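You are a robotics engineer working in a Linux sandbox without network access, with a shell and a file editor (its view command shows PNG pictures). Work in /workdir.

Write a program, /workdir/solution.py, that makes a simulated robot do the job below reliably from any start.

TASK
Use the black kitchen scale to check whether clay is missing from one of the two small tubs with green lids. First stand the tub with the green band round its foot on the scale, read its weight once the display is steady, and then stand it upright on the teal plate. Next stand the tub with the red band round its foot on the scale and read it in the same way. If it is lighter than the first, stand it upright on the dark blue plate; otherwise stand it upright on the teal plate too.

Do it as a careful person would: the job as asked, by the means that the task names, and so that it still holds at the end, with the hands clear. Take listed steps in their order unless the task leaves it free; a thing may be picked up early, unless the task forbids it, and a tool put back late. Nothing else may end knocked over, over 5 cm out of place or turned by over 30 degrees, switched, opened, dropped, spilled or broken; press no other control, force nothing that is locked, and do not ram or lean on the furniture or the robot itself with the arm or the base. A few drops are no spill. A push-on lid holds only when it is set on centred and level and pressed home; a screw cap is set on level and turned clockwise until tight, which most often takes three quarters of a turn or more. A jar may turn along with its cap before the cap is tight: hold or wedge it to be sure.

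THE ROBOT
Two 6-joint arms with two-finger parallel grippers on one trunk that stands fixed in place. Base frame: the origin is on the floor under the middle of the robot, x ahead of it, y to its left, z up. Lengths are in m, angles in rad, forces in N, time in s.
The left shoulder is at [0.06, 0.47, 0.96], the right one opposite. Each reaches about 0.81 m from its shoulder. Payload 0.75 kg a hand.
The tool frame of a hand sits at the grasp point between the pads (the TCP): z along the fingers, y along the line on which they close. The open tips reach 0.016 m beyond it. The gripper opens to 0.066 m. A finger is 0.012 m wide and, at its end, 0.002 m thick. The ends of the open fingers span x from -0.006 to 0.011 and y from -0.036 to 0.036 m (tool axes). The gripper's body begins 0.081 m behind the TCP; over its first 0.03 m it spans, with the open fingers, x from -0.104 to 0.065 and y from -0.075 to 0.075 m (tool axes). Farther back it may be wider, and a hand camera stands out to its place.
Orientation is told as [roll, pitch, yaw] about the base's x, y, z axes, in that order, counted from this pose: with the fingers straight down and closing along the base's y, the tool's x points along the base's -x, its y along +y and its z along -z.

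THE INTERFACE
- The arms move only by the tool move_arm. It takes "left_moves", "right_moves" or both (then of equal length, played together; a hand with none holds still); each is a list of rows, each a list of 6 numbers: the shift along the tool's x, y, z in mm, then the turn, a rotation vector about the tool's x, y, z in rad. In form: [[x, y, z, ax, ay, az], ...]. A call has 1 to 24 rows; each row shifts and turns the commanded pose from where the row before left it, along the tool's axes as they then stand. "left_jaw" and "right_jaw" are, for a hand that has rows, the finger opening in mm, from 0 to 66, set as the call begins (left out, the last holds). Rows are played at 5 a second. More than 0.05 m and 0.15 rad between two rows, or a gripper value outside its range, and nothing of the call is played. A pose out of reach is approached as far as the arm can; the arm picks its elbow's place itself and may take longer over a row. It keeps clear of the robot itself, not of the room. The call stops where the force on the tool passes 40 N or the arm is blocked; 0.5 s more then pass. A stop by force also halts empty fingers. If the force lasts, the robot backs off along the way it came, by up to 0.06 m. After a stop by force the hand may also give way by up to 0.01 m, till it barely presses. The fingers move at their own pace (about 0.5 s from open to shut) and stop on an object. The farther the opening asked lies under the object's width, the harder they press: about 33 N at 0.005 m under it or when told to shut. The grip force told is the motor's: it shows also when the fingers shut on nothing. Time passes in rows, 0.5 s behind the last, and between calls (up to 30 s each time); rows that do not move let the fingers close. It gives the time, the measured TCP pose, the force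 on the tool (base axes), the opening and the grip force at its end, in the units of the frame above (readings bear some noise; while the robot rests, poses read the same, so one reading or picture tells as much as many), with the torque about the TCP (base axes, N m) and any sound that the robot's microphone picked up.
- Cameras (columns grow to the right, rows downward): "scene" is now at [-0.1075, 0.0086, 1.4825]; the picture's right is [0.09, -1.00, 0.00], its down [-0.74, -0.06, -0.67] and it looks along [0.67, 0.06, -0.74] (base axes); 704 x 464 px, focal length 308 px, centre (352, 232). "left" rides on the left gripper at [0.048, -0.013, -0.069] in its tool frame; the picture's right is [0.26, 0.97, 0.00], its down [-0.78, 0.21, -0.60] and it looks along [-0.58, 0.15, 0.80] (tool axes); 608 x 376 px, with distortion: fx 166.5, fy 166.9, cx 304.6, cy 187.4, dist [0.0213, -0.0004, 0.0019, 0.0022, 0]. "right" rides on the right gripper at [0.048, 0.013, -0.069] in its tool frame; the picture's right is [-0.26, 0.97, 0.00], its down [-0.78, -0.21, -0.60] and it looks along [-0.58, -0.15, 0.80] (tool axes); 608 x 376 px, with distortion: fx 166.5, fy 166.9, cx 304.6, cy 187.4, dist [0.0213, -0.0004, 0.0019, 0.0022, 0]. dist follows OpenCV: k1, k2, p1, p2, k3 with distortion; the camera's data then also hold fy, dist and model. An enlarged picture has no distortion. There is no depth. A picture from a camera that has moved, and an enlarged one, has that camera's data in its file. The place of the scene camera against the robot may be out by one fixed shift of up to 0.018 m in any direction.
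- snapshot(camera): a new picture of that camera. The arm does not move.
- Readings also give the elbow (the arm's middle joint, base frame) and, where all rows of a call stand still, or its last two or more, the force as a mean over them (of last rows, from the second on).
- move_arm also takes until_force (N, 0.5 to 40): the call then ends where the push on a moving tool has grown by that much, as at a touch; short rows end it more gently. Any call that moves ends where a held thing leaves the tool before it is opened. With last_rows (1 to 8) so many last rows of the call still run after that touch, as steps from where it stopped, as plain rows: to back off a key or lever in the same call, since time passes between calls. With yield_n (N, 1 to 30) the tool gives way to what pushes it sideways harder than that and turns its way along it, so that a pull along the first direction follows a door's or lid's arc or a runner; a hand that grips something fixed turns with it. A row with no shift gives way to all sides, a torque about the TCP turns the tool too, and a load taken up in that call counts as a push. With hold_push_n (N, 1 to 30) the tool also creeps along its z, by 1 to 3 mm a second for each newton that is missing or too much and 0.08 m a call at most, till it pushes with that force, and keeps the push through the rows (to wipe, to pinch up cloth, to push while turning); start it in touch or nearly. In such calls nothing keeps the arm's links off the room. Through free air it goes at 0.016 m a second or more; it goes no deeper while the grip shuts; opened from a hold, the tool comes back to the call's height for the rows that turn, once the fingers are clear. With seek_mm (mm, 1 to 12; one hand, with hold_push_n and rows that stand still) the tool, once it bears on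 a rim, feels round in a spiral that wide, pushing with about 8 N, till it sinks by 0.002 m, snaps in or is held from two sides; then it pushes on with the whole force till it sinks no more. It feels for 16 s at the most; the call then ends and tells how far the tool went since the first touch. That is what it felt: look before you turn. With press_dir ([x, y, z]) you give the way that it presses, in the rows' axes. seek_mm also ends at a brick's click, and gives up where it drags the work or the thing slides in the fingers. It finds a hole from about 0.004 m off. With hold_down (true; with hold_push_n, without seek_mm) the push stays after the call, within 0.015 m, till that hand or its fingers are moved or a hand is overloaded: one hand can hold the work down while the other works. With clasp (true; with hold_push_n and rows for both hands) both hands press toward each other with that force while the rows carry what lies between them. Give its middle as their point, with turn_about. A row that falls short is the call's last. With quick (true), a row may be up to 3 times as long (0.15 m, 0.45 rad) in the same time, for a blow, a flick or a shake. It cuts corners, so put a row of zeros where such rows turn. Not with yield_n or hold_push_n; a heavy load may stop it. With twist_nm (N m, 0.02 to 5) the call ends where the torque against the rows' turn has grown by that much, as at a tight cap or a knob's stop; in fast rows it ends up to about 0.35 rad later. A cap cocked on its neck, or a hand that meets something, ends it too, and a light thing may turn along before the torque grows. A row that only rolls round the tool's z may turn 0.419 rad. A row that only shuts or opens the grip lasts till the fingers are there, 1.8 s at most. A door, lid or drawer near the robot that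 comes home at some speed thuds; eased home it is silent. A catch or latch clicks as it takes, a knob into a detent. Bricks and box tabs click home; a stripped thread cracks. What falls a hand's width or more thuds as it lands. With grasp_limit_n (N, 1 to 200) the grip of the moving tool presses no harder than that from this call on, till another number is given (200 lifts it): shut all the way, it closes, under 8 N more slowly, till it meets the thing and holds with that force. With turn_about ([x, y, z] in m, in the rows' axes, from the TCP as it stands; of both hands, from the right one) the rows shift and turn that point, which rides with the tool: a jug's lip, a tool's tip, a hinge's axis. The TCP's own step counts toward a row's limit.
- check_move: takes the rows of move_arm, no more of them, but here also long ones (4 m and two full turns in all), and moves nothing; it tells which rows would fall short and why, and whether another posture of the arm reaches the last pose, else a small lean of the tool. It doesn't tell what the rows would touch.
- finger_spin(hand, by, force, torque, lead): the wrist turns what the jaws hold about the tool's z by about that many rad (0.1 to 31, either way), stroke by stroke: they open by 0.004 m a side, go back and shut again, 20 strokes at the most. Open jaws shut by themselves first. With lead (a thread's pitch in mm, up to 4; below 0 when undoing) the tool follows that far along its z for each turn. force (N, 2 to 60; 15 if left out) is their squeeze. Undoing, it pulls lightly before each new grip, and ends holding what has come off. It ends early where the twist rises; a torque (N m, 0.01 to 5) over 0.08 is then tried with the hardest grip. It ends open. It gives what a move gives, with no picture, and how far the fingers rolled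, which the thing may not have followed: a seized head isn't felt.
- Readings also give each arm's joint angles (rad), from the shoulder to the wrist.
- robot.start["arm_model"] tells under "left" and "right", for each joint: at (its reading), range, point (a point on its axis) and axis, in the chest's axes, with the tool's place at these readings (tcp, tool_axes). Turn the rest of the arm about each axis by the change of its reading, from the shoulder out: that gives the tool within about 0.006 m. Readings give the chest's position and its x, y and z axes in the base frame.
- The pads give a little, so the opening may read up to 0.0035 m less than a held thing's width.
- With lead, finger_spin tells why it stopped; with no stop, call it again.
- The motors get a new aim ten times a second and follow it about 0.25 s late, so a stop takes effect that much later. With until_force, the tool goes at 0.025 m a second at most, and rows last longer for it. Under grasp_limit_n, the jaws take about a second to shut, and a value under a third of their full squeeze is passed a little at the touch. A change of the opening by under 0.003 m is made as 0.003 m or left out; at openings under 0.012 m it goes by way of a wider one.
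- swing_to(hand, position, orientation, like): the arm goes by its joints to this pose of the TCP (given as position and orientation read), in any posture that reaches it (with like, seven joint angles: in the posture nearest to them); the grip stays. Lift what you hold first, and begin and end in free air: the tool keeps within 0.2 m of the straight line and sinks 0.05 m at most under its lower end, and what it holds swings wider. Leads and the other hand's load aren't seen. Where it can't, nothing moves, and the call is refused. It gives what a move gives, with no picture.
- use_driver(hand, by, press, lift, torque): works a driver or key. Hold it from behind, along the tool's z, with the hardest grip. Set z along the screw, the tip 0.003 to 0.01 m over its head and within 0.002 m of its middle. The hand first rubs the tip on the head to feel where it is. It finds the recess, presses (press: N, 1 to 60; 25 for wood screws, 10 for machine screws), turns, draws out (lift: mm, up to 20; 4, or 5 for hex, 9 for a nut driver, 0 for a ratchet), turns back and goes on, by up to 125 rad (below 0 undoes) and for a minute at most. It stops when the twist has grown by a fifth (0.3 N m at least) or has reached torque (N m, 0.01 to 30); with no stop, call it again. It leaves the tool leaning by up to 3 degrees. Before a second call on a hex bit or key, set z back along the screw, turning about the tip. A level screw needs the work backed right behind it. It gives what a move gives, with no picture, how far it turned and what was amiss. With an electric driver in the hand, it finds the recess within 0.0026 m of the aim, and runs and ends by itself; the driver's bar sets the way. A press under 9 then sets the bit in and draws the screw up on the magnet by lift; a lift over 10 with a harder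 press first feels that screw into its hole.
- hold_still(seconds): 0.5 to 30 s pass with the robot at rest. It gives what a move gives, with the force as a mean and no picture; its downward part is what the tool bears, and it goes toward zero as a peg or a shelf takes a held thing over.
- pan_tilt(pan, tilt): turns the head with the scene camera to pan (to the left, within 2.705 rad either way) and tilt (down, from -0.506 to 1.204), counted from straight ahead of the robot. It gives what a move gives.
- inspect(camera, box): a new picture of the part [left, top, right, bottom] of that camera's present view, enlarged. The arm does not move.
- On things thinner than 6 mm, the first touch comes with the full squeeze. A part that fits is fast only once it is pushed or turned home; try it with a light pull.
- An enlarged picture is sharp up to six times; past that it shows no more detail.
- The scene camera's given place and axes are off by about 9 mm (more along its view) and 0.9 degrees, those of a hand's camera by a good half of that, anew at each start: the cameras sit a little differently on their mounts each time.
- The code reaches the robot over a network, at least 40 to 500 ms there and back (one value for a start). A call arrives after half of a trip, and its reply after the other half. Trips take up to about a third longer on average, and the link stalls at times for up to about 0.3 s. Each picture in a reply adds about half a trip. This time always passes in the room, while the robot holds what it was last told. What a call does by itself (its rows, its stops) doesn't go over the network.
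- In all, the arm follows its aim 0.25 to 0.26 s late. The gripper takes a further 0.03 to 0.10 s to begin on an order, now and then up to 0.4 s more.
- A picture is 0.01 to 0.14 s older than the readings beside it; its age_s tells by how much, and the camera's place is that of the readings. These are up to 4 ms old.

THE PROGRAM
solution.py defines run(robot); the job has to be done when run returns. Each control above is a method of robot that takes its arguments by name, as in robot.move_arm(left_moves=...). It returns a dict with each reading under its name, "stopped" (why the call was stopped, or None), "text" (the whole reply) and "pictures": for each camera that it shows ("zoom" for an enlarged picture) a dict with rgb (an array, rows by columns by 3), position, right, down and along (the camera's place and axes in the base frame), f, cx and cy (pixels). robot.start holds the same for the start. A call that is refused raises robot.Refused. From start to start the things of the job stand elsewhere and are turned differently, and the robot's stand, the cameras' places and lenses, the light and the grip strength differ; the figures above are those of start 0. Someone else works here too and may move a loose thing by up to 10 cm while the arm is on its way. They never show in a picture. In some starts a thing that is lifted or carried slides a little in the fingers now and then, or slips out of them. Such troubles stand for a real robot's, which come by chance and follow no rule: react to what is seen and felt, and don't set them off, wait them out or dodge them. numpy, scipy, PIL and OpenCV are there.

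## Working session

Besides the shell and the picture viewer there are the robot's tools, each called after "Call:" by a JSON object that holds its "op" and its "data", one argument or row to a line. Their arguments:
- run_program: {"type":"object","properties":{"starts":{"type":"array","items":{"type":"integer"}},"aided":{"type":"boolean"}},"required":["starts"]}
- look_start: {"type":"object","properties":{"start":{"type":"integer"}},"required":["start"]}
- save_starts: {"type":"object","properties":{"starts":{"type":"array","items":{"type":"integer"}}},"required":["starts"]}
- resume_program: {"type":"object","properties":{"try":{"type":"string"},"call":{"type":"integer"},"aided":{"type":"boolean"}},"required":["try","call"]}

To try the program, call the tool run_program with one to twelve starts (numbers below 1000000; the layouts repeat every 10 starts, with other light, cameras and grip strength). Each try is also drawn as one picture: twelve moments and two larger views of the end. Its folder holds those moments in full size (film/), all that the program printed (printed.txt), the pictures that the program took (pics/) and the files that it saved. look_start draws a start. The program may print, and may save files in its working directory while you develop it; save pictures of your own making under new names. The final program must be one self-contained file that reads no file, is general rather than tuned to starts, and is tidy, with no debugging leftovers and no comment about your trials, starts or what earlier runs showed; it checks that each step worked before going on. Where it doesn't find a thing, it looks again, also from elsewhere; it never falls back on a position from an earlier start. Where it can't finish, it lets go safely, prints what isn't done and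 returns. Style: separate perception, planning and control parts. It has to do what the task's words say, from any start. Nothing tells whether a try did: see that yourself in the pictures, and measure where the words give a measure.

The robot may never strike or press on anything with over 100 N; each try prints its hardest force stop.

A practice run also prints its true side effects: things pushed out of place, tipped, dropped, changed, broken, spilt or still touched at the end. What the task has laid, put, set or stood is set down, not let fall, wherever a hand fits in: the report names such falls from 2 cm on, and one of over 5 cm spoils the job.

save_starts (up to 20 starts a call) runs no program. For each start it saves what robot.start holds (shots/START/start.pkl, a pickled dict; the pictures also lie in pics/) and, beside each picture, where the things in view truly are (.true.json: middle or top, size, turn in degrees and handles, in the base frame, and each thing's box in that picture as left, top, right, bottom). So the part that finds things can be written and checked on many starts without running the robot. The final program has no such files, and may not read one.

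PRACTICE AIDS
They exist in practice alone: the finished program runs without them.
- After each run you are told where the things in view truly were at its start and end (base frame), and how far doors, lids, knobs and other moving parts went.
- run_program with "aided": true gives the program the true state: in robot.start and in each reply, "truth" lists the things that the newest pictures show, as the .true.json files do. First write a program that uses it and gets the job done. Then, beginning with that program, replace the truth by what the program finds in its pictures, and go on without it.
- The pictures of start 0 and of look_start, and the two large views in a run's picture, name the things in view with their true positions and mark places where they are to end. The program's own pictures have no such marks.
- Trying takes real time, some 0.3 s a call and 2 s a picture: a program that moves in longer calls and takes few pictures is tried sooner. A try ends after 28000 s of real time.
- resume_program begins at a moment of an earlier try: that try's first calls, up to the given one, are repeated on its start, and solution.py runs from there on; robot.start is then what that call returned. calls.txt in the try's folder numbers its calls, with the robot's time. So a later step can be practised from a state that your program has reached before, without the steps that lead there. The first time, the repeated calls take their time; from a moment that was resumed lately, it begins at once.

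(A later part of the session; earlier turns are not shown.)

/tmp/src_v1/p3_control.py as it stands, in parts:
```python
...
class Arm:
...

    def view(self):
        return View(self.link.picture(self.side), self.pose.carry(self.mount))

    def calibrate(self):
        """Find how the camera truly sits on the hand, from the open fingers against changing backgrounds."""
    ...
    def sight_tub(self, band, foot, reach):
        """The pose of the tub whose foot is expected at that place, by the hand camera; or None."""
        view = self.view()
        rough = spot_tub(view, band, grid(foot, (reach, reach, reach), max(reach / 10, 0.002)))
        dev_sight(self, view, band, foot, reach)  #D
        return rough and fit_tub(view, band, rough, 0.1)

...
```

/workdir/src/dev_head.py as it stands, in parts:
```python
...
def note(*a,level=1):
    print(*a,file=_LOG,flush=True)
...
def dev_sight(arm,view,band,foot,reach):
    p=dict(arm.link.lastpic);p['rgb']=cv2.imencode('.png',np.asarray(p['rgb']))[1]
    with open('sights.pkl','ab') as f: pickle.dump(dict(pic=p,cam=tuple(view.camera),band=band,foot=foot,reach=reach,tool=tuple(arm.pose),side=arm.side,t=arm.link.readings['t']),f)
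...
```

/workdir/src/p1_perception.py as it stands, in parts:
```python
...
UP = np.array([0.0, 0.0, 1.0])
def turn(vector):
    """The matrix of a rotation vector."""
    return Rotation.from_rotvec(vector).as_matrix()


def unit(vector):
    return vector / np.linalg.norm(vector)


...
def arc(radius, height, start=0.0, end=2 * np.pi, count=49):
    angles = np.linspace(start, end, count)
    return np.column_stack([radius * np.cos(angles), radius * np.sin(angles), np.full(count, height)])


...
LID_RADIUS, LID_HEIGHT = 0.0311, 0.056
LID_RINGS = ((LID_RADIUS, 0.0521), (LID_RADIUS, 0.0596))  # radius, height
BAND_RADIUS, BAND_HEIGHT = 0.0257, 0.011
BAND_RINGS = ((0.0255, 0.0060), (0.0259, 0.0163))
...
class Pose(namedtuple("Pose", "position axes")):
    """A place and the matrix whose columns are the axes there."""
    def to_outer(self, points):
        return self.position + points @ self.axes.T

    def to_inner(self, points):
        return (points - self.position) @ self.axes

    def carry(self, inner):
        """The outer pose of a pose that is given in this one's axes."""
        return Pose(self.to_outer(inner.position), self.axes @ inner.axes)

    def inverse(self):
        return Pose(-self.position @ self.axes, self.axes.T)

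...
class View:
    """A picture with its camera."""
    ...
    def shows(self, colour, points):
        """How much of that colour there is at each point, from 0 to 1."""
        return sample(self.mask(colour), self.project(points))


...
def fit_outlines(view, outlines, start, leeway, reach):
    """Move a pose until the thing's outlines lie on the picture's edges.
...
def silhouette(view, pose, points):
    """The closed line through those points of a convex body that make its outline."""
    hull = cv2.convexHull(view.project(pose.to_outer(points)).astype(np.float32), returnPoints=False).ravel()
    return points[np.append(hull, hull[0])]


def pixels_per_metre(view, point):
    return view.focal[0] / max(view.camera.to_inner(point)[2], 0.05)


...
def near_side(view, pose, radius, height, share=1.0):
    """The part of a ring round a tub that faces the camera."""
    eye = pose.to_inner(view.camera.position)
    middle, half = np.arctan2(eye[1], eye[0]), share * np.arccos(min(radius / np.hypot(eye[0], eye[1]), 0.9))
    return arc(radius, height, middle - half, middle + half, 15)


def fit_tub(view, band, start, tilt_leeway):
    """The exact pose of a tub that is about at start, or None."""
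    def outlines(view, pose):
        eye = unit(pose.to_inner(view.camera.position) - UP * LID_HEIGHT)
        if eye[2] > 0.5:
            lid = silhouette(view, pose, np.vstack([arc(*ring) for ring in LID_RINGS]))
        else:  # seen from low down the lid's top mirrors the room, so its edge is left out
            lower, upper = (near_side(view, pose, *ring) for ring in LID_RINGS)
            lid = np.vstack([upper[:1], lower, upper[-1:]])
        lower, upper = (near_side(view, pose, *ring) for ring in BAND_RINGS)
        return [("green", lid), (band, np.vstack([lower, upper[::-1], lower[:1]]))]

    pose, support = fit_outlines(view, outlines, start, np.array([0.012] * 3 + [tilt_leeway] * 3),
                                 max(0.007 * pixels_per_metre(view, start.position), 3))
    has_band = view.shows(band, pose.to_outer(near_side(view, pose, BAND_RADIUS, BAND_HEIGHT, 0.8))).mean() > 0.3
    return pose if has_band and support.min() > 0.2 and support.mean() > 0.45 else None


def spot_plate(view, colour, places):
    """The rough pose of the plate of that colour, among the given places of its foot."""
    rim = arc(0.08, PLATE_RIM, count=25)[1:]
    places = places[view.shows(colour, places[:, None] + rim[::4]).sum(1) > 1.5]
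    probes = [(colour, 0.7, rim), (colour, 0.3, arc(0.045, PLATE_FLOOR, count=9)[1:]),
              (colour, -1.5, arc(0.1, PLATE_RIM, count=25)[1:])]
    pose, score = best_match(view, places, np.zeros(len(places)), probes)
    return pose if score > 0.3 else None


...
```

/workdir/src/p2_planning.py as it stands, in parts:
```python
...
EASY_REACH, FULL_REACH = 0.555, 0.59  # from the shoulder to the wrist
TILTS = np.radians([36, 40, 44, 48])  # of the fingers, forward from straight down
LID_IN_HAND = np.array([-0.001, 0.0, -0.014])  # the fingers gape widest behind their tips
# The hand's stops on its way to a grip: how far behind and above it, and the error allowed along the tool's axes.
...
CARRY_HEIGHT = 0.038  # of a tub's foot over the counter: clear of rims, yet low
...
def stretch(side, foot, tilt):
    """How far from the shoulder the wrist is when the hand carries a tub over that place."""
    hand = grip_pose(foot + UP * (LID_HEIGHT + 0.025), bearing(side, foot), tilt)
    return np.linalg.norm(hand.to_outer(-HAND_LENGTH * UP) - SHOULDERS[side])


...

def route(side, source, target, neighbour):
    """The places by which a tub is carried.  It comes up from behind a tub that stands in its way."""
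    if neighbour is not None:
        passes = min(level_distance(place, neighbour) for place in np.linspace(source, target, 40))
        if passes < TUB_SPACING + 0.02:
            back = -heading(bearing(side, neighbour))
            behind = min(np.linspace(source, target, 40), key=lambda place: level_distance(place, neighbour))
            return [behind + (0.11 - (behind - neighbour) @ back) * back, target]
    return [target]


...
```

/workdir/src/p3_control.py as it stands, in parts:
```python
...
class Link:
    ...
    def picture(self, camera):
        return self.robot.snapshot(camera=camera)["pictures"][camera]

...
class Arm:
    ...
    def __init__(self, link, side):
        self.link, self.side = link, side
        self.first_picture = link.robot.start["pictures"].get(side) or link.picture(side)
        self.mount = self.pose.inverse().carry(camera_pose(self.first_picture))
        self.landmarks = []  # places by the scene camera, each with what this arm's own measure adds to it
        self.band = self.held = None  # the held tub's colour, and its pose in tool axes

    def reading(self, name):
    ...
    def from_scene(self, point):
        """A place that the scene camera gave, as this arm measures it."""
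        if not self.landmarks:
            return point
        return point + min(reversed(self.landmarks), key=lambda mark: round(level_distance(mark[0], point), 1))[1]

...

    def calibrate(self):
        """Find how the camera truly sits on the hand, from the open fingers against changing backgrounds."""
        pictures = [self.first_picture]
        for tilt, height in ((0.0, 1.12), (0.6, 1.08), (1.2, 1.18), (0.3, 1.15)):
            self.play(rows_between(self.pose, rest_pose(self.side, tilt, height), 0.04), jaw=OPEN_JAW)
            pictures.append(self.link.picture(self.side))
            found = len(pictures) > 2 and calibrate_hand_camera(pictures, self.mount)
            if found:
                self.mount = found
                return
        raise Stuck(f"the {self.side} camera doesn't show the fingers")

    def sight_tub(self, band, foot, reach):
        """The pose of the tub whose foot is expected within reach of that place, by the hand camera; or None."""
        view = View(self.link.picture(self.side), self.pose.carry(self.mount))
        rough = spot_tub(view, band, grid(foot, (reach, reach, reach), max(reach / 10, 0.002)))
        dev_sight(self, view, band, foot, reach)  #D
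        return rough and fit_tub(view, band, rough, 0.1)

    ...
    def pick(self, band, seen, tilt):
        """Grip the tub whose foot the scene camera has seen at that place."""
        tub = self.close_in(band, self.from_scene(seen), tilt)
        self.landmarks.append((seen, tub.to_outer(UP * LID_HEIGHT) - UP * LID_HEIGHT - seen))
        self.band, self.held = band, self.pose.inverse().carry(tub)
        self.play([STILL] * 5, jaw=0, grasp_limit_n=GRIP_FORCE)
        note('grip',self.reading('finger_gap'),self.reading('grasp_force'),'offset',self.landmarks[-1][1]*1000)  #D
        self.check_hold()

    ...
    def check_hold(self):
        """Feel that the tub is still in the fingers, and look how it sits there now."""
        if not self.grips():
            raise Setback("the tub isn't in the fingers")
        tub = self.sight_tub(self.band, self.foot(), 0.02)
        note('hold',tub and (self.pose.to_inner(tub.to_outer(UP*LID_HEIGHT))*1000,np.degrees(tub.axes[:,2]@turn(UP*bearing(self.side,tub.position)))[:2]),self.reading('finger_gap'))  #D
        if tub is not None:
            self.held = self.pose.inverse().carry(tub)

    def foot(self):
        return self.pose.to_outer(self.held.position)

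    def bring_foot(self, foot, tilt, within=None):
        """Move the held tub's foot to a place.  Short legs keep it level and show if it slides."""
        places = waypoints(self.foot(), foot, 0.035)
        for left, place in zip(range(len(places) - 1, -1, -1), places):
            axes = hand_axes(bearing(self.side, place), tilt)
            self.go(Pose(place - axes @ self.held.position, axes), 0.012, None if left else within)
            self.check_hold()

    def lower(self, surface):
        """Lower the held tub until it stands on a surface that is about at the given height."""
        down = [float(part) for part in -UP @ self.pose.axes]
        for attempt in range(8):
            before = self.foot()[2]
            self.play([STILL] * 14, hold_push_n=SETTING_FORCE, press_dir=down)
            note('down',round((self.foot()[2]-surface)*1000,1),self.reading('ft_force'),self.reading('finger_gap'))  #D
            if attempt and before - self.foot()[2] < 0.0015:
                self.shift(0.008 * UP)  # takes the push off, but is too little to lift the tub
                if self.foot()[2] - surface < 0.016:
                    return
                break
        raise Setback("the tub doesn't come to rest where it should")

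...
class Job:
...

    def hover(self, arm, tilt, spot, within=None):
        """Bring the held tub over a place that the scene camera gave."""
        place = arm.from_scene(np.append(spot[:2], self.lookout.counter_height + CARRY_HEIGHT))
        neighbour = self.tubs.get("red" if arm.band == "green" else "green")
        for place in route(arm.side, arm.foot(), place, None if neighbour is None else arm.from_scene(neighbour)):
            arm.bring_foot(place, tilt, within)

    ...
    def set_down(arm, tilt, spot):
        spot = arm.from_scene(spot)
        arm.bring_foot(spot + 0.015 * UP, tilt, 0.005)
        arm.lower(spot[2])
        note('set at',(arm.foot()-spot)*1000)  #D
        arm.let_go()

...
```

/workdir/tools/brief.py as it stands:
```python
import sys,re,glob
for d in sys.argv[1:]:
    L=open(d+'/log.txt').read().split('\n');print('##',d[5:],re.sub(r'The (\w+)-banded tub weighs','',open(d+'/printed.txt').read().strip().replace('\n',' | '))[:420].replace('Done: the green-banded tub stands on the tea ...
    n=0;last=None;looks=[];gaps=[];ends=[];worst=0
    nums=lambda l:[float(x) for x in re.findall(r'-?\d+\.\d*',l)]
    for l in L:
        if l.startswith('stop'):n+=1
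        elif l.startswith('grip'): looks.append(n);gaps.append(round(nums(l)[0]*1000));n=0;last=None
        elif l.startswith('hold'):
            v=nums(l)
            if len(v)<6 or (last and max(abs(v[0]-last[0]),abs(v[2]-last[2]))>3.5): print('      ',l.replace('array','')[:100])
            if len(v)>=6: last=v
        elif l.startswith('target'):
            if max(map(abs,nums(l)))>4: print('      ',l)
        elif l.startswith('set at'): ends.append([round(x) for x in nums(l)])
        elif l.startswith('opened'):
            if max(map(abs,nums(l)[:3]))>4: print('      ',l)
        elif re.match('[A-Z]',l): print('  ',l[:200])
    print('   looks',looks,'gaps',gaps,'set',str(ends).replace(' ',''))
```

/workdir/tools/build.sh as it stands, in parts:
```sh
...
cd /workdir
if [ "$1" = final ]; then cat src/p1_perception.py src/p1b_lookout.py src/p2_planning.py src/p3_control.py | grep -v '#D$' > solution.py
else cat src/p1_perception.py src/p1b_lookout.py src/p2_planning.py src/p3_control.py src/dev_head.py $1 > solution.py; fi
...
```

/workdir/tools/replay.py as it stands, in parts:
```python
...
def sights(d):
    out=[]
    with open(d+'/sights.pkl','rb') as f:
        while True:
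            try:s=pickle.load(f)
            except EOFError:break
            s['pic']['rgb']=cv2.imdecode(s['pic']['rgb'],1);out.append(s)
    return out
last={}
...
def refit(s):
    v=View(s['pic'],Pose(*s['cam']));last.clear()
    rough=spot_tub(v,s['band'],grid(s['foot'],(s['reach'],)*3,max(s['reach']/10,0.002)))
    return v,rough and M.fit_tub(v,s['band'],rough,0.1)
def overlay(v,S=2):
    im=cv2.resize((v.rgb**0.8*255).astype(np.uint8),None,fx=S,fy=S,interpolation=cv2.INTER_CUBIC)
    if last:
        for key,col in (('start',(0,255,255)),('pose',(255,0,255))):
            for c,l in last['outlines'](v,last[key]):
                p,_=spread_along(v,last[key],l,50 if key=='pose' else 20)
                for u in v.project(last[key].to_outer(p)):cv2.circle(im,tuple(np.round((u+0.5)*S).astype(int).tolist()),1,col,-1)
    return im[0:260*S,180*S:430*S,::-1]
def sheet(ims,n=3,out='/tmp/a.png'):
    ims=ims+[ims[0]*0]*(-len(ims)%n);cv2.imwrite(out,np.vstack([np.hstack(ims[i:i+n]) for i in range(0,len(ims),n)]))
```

```bash
cd /workdir; python3 tools/brief.py runs/011_*; grep -A8 -B6 '^set at' runs/011_start25/log.txt | grep -v '^hold' | cut -c1-90 | head -64
```

```text
## 011_start21  106 g. |  36 g. | Done blue plate.
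   looks [7, 6, 5, 5] gaps [58, 58, 58, 58] set [[2,-4,2],[-2,0,0],[3,0,1],[1,-1,0]]
## 011_start25  106 g. |  36 g. | Done blue plate.
   looks [5, 6, 5, 5] gaps [58, 58, 58, 58] set [[1,-2,0],[0,-1,3],[2,-1,2],[1,0,1]]
## 011_start28  106 g. |  36 g. | Done blue plate.
       hold (([ 9.1, -0.2, -5.4]), ([-18.1,  -4.9])) 0.0598
   looks [6, 5, 6, 5] gaps [58, 58, 58, 58] set [[2,-6,9],[1,0,2],[1,2,2],[1,0,3]]
   go left [ 0.3 -1.5  3.1] [-3.1, 3.9, 3.6] 0.058
down 5.3 [0.7, -0.7, 5.1] 0.058
down -0.5 [0.5, -1.0, 7.1] 0.058
down -0.4 [-2.3, 1.4, 4.9] 0.058
   go left [-1.4  1.3 -8.2] [-6.5, 7.0, -3.0] 0.058
set at [ 0.9 -2.4 -0.5]
opened [-0.3  0.9 -0.1] [-3.5, 4.4, -0.8]
   go left [  1.5  -1.7 -15.8] [13.8, -15.3, -1.2] 0.066
   go left [-0.9 -0.6  0.5] [12.3, -15.2, -0.3] 0.066
   go left [-0.6 -1.2  0.7] [12.1, -14.4, -0.4] 0.066
   go left [-0.1  0.3  0.5] [10.8, -14.4, -1.1] 0.066
   go left [ 0.6  0.8 -0.2] [10.6, -14.0, 0.1] 0.066
   go left [-2.   1.6 -3.2] [1.6, -1.1, -8.6] 0.066
   go left [-0.6  0.8  1.6] [6.7, 2.1, 1.1] 0.066
--
   go left [-0.2  0.7 -0.2] [-1.1, 2.1, 6.5] 0.058
down 7.7 [0.1, 0.8, 6.8] 0.058
down 3.4 [-0.5, 2.1, 8.7] 0.058
down 3.3 [0.2, -0.2, 10.6] 0.058
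   go left [-1.4  0.2 -8.2] [1.4, 0.0, -5.5] 0.058
set at [-0.4 -0.6  3.2]
opened [-1.6  0.  -0.4] [-4.7, -2.2, -5.9]
   go left [ 4.2 -1.2 -1.3] [14.3, -5.7, -3.1] 0.066
   go left [-0.5  0.3  1.1] [12.8, -4.9, -2.1] 0.066
   go left [-0.5 -0.   0.4] [13.0, -5.0, -2.4] 0.066
   go left [ 0.2 -0.3  0.1] [14.3, -4.8, -1.9] 0.066
   go left [-0.   0.4  0.6] [13.7, -0.8, -0.8] 0.066
   go left [-2.1  1.2 -7.4] [5.3, -2.7, -7.9] 0.066
   go left [-3.8 -1.8  6.4] [-6.7, -3.4, -8.7] 0.066
--
   go left [-0.3  0.7  1.2] [12.4, -16.4, 0.8] 0.058
down 4.8 [1.6, -2.9, 5.3] 0.058
down 2.1 [1.3, -0.8, 7.1] 0.058
down 1.5 [1.4, -2.6, 8.3] 0.058
   go left [-1.1  0.4 -8. ] [-4.0, 4.8, -1.8] 0.058
set at [ 2.1 -0.6  1.5]
opened [-0.5  1.5 -0.9] [-5.6, 7.5, -2.0]
   go left [  2.   -1.5 -14.9] [12.7, -14.6, -2.1] 0.066
   go left [-0.9  0.2  0.7] [13.4, -13.1, -0.3] 0.066
   go left [ 0.2 -1.   0.2] [11.8, -14.8, -0.3] 0.066
   go left [-0.3 -0.4  0.5] [11.8, -13.6, -0.3] 0.066
   go left [-0.1  0.3 -0.2] [10.2, -13.5, 0.5] 0.066
   go left [-1.3  1.4 -3.7] [0.6, -2.8, -9.9] 0.066
   go left [-2.1  2.  -0.4] [8.2, 1.6, 2.1] 0.066
--
   go right [ 0.5 -2.  13.9] [4.2, 1.2, 6.4] 0.0578
   go right [ 0.3 -0.7 -0.4] [-1.4, -2.2, 3.2] 0.0578
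down 2.2 [1.5, 1.5, 6.4] 0.0578
down 0.8 [1.0, -1.2, 7.5] 0.0578
   go right [-0.3 -0.4 -8.1] [-0.4, -0.2, -2.2] 0.0578
set at [0.7 0.1 0.8]
opened [-1.7 -0.2 -1.3] [-1.1, 0.7, -2.1]
   go right [ 1.7  2.  -4.6] [13.0, 8.5, -3.5] 0.066
   go right [-0.   0.4  0.2] [11.1, 9.5, -3.4] 0.066
   go right [-0.1 -2.4 -1. ] [12.5, 8.0, -1.0] 0.066
   go right [1.6 0.2 1.1] [12.9, 7.8, -1.6] 0.066
   go right [-0.7 -0.  -0.4] [13.4, 7.4, -0.4] 0.066
   go right [-3.1 -2.3 -6. ] [1.2, -0.5, -10.1] 0.066
   go right [0.5 2.6 1.5] [-1.6, 0.6, -10.1] 0.066
```

```bash
cd /workdir; grep -n -B8 -A32 -- '-18.1' runs/011_start28/log.txt | sed 's/array//g' | cut -c1-110 | head -60; cat > /tmp/t4.py <<'EOF'
import sys,glob;sys.path[:0]=['/workdir/tools']
from replay import *
S=sights(sys.argv[1]);ims=[]
for i in map(int,sys.argv[2:]):
    v,t=refit(S[i]);ims.append(cv2.resize(overlay(v),None,fx=0.7,fy=0.7,interpolation=cv2.INTER_AREA))
sheet(ims,4)
EOF
python3 /tmp/t4.py runs/011_start28 7 8 9 10 11 12 13 14
```

```text
9-   go left [-1.2  0.4 -0.4] [-10.2, 9.6, 0.4] 0.0661
10-stop (0.022, 0.004) miss [-1.7 -0.  -0.2] lid [426.  184.6 952.2] axis [ 0.8 -3.3]
11-   go left [ 0.9 -0.6 -0.2] [-11.6, 9.8, -0.9] 0.0661
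12-stop (0.01, 0.0) miss [ 0.5  0.3 -0.7] lid [426.4 184.7 952.3] axis [ 0.7 -3.1]
13-   go left [ 0.7 -0.6  1.3] [-10.9, 10.1, -1.7] 0.0661
14-stop (0.0, 0.0) miss [1.3 0.7 1. ] lid [427.1 184.9 952. ] axis [ 1.  -3.3]
15-grip 0.0584 12.8 offset [ 8.2 -2.2 -4.9]
16-hold (([  0.9,  -0.1, -13.9]), ([ 0.6, -3.2])) 0.0584
17:   go left [ -2.4   0.5 -18.1] [-1.0, 0.5, -12.3] 0.0598
18-   go left [ 1.6  1.8 -0.2] [0.9, 0.9, -10.5] 0.0598
19:hold (([ 9.1, -0.2, -5.4]), ([-18.1,  -4.9])) 0.0598
20-   go left [-1.   0.2 16.8] [-12.4, 10.8, -5.7] 0.0598
21-hold (([ 9.1, -0.3, -5.4]), ([-19.9,  -5.5])) 0.0598
22-   go left [ 0.1  0.1 -0.1] [-12.3, 12.3, -5.5] 0.0598
23-hold (([ 9.1, -0.3, -5.3]), ([-17.9,  -5.1])) 0.0598
24-   go left [-0.5 -0.3  0.1] [-13.0, 13.5, -5.2] 0.0598
25-hold (([ 9.1, -0.2, -5.3]), ([-18.2,  -5.1])) 0.0598
26-   go left [ 0.   0.5 -0.3] [-13.2, 14.7, -6.0] 0.0598
27:hold (([ 9.1, -0.2, -5.3]), ([-18.1,  -5. ])) 0.0598
28-   go left [ 0.3 -1.1 -0.6] [-13.7, 15.7, -6.4] 0.0598
29-hold (([ 9.1, -0.2, -5.2]), ([-18. ,  -5.2])) 0.0598
30-   go left [1.5 1.8 0.2] [-16.0, 18.5, -6.6] 0.0598
31-hold (([ 9.1, -0.1, -5.2]), ([-17.9,  -4.7])) 0.0598
32-target again [ 0.  0. -0.]
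33-   go left [-0.4 -1.   2. ] [-8.3, 11.2, -1.5] 0.0598
34-hold (([ 9.1, -0.1, -5.2]), ([-17.8,  -5. ])) 0.0598
35-down 8.9 [7.6, -8.3, 11.1] 0.0598
36-down 8.6 [6.1, -5.3, 7.7] 0.0598
37-   go left [-1.   0.7 -7.9] [-4.4, 5.5, -0.6] 0.0598
38-set at [ 2.1 -5.6  8.6]
39-opened [-1.2  0.8 -1. ] [-1.6, 2.1, 0.5]
40-   go left [  0.9  -2.2 -19.5] [17.1, -19.5, 1.1] 0.0661
41-   go left [-1.3  0.3 -0.2] [16.1, -19.0, 1.8] 0.0661
42-   go left [-0.1  0.   0.9] [15.0, -17.8, 1.9] 0.0661
43-   go left [-0.2  0.4  1.6] [13.9, -17.2, 1.9] 0.0661
44-   go left [ 0.2 -0.  -0.4] [14.5, -16.6, 2.0] 0.0661
45-   go left [-1.7  1.7 -5.5] [-0.9, 0.6, -10.0] 0.0661
46-   go left [0.1 0.5 1.4] [4.4, -0.2, -0.9] 0.0661
47-==== green scale tub [464.1   0.7 917.1] to spot [-8.9 -7.4  1.3] lean 0.7 t 62.8
48-grams [106]
49-grams [106, 106]
50-grams [106, 106, 106]
51-==== green teal tub [464.1   0.6 917.1] to spot [  -8.4 -327.1   11.3] lean 0.7 t 69.3
52-   go left [-0.5  6.2 -5.1] [-10.3, 12.5, -8.5] 0.0661
53-   go left [-1.6 -1.7  3.9] [-5.8, 6.5, 0.6] 0.0661
54-stop (0.085, 0.055) miss [2.9 9.5 5.5] lid [478.4   2.3 965.9] axis [ 2.  -3.6]
55-   go left [-4.6 -3.2 -2.3] [-12.8, 13.3, -2.1] 0.0661
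56-stop (0.045, 0.015) miss [-2.   0.8 -3.5] lid [474.2  -0.  967.6] axis [ 1.3 -3.5]
57-   go left [ 1.5 -0.8  1.6] [-16.2, 16.9, -4.5] 0.0661
58-stop (0.022, 0.004) miss [ 2.1 -0.6  0. ] lid [474.1   0.1 967.9] axis [ 1.4 -3.6]
59-   go left [ 1.   0.4 -0.5] [-16.5, 16.5, -4.0] 0.0661
```

View /tmp/a.png

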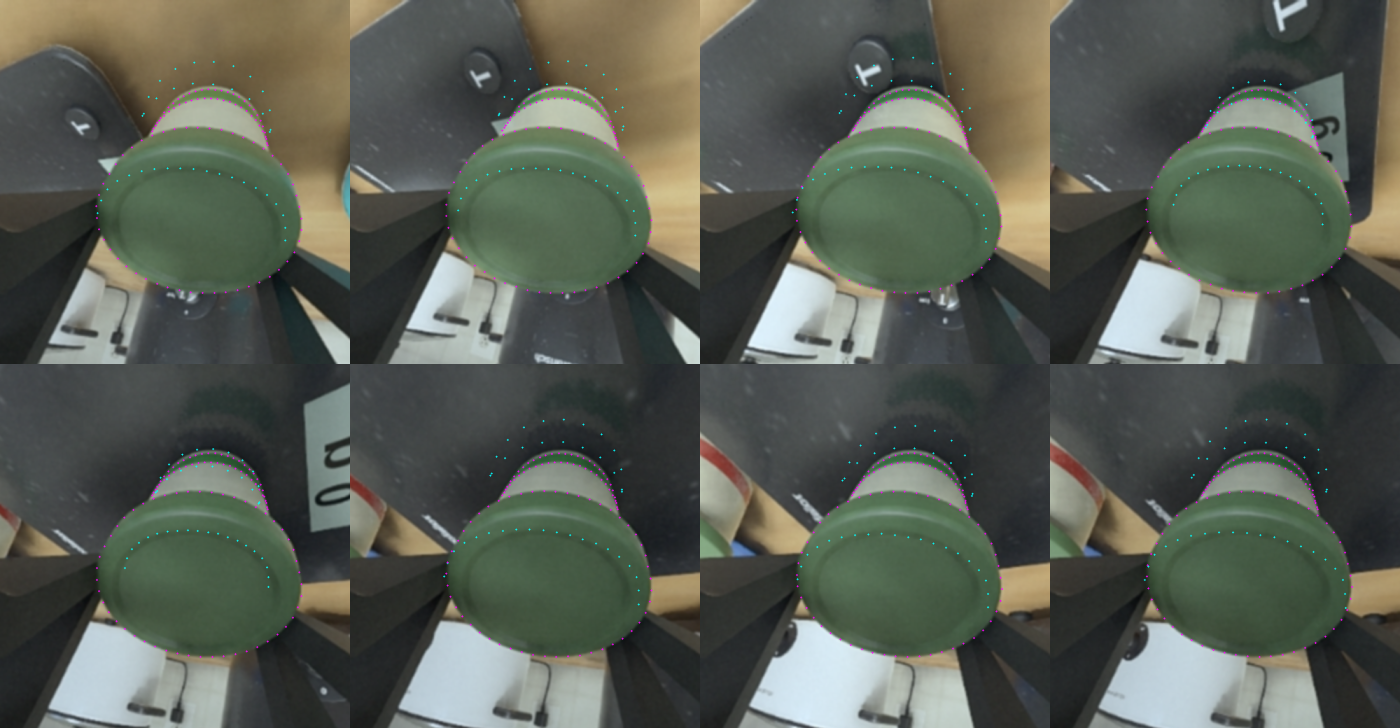

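```bash
cd /workdir; python3 - <<'EOF'
s=open('src/p1_perception.py').read()
a=s.index("def fit_tub(");b=s.index("def spot_plate(")
s=s[:a]+'''def fit_tub_outlines(view, band, start, tilt_leeway):
    """The pose at which a tub's lid and band fit best, and how well each of the two fits."""
    def outlines(view, pose):
        eye = unit(pose.to_inner(view.camera.position) - UP * LID_HEIGHT)
        if eye[2] > 0.5:
            lid = silhouette(view, pose, np.vstack([arc(*ring) for ring in LID_RINGS]))
        else:  # seen from low down the lid's top mirrors the room, so its edge is left out
            lower, upper = (near_side(view, pose, *ring) for ring in LID_RINGS)
            lid = np.vstack([upper[:1], lower, upper[-1:]])
        lower, upper = (near_side(view, pose, *ring) for ring in BAND_RINGS)
        return [("green", lid), (band, np.vstack([lower, upper[::-1], lower[:1]]))]

    return fit_outlines(view, outlines, start, np.array([0.012] * 3 + [tilt_leeway] * 3),
                        max(0.007 * pixels_per_metre(view, start.position), 3))


def fit_tub(view, band, start, tilt_leeway):
    """The exact pose of a tub that is about at start, or None."""
    pose, support = fit_tub_outlines(view, band, start, tilt_leeway)
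    has_band = view.shows(band, pose.to_outer(near_side(view, pose, BAND_RADIUS, BAND_HEIGHT, 0.8))).mean() > 0.3
    return pose if has_band and support.min() > 0.2 and support.mean() > 0.45 else None


def track_tub(view, band, last, hinge):
    """The pose of a held tub, which may have slid down and turned about the hinge since its last one; or None."""
    found, best = None, 0.45
    for drop, angle in ((0, 0), (0.011, 0), (0.011, -0.35), (0.011, 0.35)):
        axes = turn(hinge * angle) @ last.axes
        start = Pose(last.to_outer(UP * LID_HEIGHT) - UP * drop - axes[:, 2] * LID_HEIGHT, axes)
        pose, support = fit_tub_outlines(view, band, start, 0.1)
        if support.mean() > best:
            found, best = pose, support.mean()
        if best > 0.75:
            break
    return found


'''+s[b:]
open('src/p1_perception.py','w').write(s)

s=open('src/p2_planning.py').read()
s=s.replace('''def route(''','''def reachable_tilt(side, foot, wanted):
    """The tilt nearest to the wanted one with which the hand can set a tub on that place."""
    tilts = np.linspace(*TILT_LIMITS, 30)
    tilts = [tilt for tilt in tilts[:-1] if stretch(side, foot, tilt) <= FULL_REACH] + [tilts[-1]]
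    return min(tilts, key=lambda tilt: abs(tilt - wanted))


def route(''')
s=s.replace('''LID_IN_HAND =''','''TILT_LIMITS = np.radians([18, 56])  # for righting a tub that has turned in the fingers
LID_IN_HAND =''')
open('src/p2_planning.py','w').write(s)

s=open('src/p3_control.py').read()
s=s.replace('''        self.band = self.held = None  # the held tub's colour, and its pose in tool axes
''','''        self.band = None  # of the held tub
        self.held = self.gripped = None  # its pose in tool axes: now, and as it was picked up
''')
s=s.replace('''    def calibrate(self):''','''    def view(self):
        return View(self.link.picture(self.side), self.pose.carry(self.mount))

    def calibrate(self):''')
s=s.replace('''        view = View(self.link.picture(self.side), self.pose.carry(self.mount))
        rough''','''        view = self.view()
        rough''')
s=s.replace('''        self.band, self.held = band, self.pose.inverse().carry(tub)
''','''        self.band = band
        self.held = self.gripped = self.pose.inverse().carry(tub)
''')
s=s.replace('''        tub = self.sight_tub(self.band, self.foot(), 0.02)
''','''        view = self.view()
        tub = track_tub(view, self.band, self.pose.carry(self.held), self.pose.axes[:, 1])
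        dev_sight(self, view, self.band, self.foot(), 0.02)  #D
''')
s=s.replace('''    def foot(self):
        return self.pose.to_outer(self.held.position)
''','''    def turn_in_hand(self):
        """By how much the hand's tilt has to grow for the held tub to be as upright as it stood."""
        now, before = (np.arctan2(-pose.axes[0, 2], -pose.axes[2, 2]) for pose in (self.held, self.gripped))
        return now - before

    def foot(self):
        return self.pose.to_outer(self.held.position)
''')
s=s.replace('''        place = arm.from_scene(np.append(spot[:2], self.lookout.counter_height + CARRY_HEIGHT))
''','''        place = arm.from_scene(np.append(spot[:2], self.lookout.counter_height + CARRY_HEIGHT))
        place[2] += BAND_RADIUS * abs(np.sin(arm.turn_in_hand()))
''')
s=s.replace('''        spot = arm.from_scene(spot)
        arm.bring_foot(spot + 0.015 * UP, tilt, 0.005)
''','''        if abs(arm.turn_in_hand()) > 0.08:
            tilt = reachable_tilt(arm.side, spot, tilt + arm.turn_in_hand())
            note('RIGHTING',np.degrees(arm.turn_in_hand()).round(1),np.degrees(tilt).round(1))  #D
            arm.bring_foot(arm.foot(), tilt)
        spot = arm.from_scene(spot)
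        arm.bring_foot(spot + 0.015 * UP, tilt, 0.005)
''')
s=s.replace("if self.foot()[2] - surface < 0.016:","if self.foot()[2] - surface < 0.022:")
s=s.replace("    def hover(self, arm, tilt, spot, within=None):","    def hover(self, arm, tilt, spot):").replace("            arm.bring_foot(place, tilt, within)","            arm.bring_foot(place, tilt)")
open('src/p3_control.py','w').write(s)
EOF
cat > /tmp/t5.py <<'EOF'
import sys,glob,time;sys.path[:0]=['/workdir/tools']
from replay import *
for d in sys.argv[1:]:
    held=None
    for i,s in enumerate(sights(d)[:30]):
        T=Pose(*s['tool'])
        if abs(s['reach']-0.02)>1e-6:
            v,t=refit(s);held=T.inverse().carry(t);continue
        t0=time.time();v=View(s['pic'],Pose(*s['cam']));t=M.track_tub(v,s['band'],T.carry(held),T.axes[:,1])
        if t: held=T.inverse().carry(t)
        print(i,t and (held.to_outer(UP*LID_HEIGHT)*1000,np.degrees(np.arctan2(-held.axes[0,2],-held.axes[2,2])).round(1)),last['sup'],round(time.time()-t0,2))
EOF
python3 /tmp/t5.py runs/011_start28 runs/009_start1 | sed 's/array//;s/np.float64//' | awk 'NR<8||NR>19'; tools/build.sh
```

```text
6 (([  0.9,  -0.1, -13.9]), (37.0)) [0.9 0.9] 0.02
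7 (([ 9.1, -0.2, -5.4]), (17.5)) [1.  0.9] 0.03
8 (([ 9.1, -0.3, -5.4]), (17.6)) [1.  0.9] 0.02
9 (([ 9.1, -0.3, -5.3]), (17.5)) [1.  0.9] 0.02
10 (([ 9.1, -0.2, -5.3]), (17.5)) [0.9 0.8] 0.02
11 (([ 9.1, -0.2, -5.3]), (17.5)) [0.9 0.9] 0.02
12 (([ 9.1, -0.2, -5.3]), (17.5)) [1.  0.9] 0.03
6 (([  0.8,  -0.6, -16.1]), (36.8)) [0.8 0.9] 0.02
7 (([ 7.5, -0.6, -7.2]), (38.8)) [0.9 0.8] 0.03
14 (([ -0.1,  -0.7, -16.1]), (36.1)) [0.8 0.9] 0.03
15 (([ -0.7,  -0.4, -13.9]), (37.6)) [0.3 0. ] 0.15
22 (([  0.2,  -0.5, -14.7]), (36.8)) [0.8 0.9] 0.03
23 (([  0.5,  -0.5, -15.5]), (36.4)) [0.9 0.9] 0.02
29 (([  0.2,  -0. , -13.5]), (34.2)) [0.8 0.9] 0.03
```

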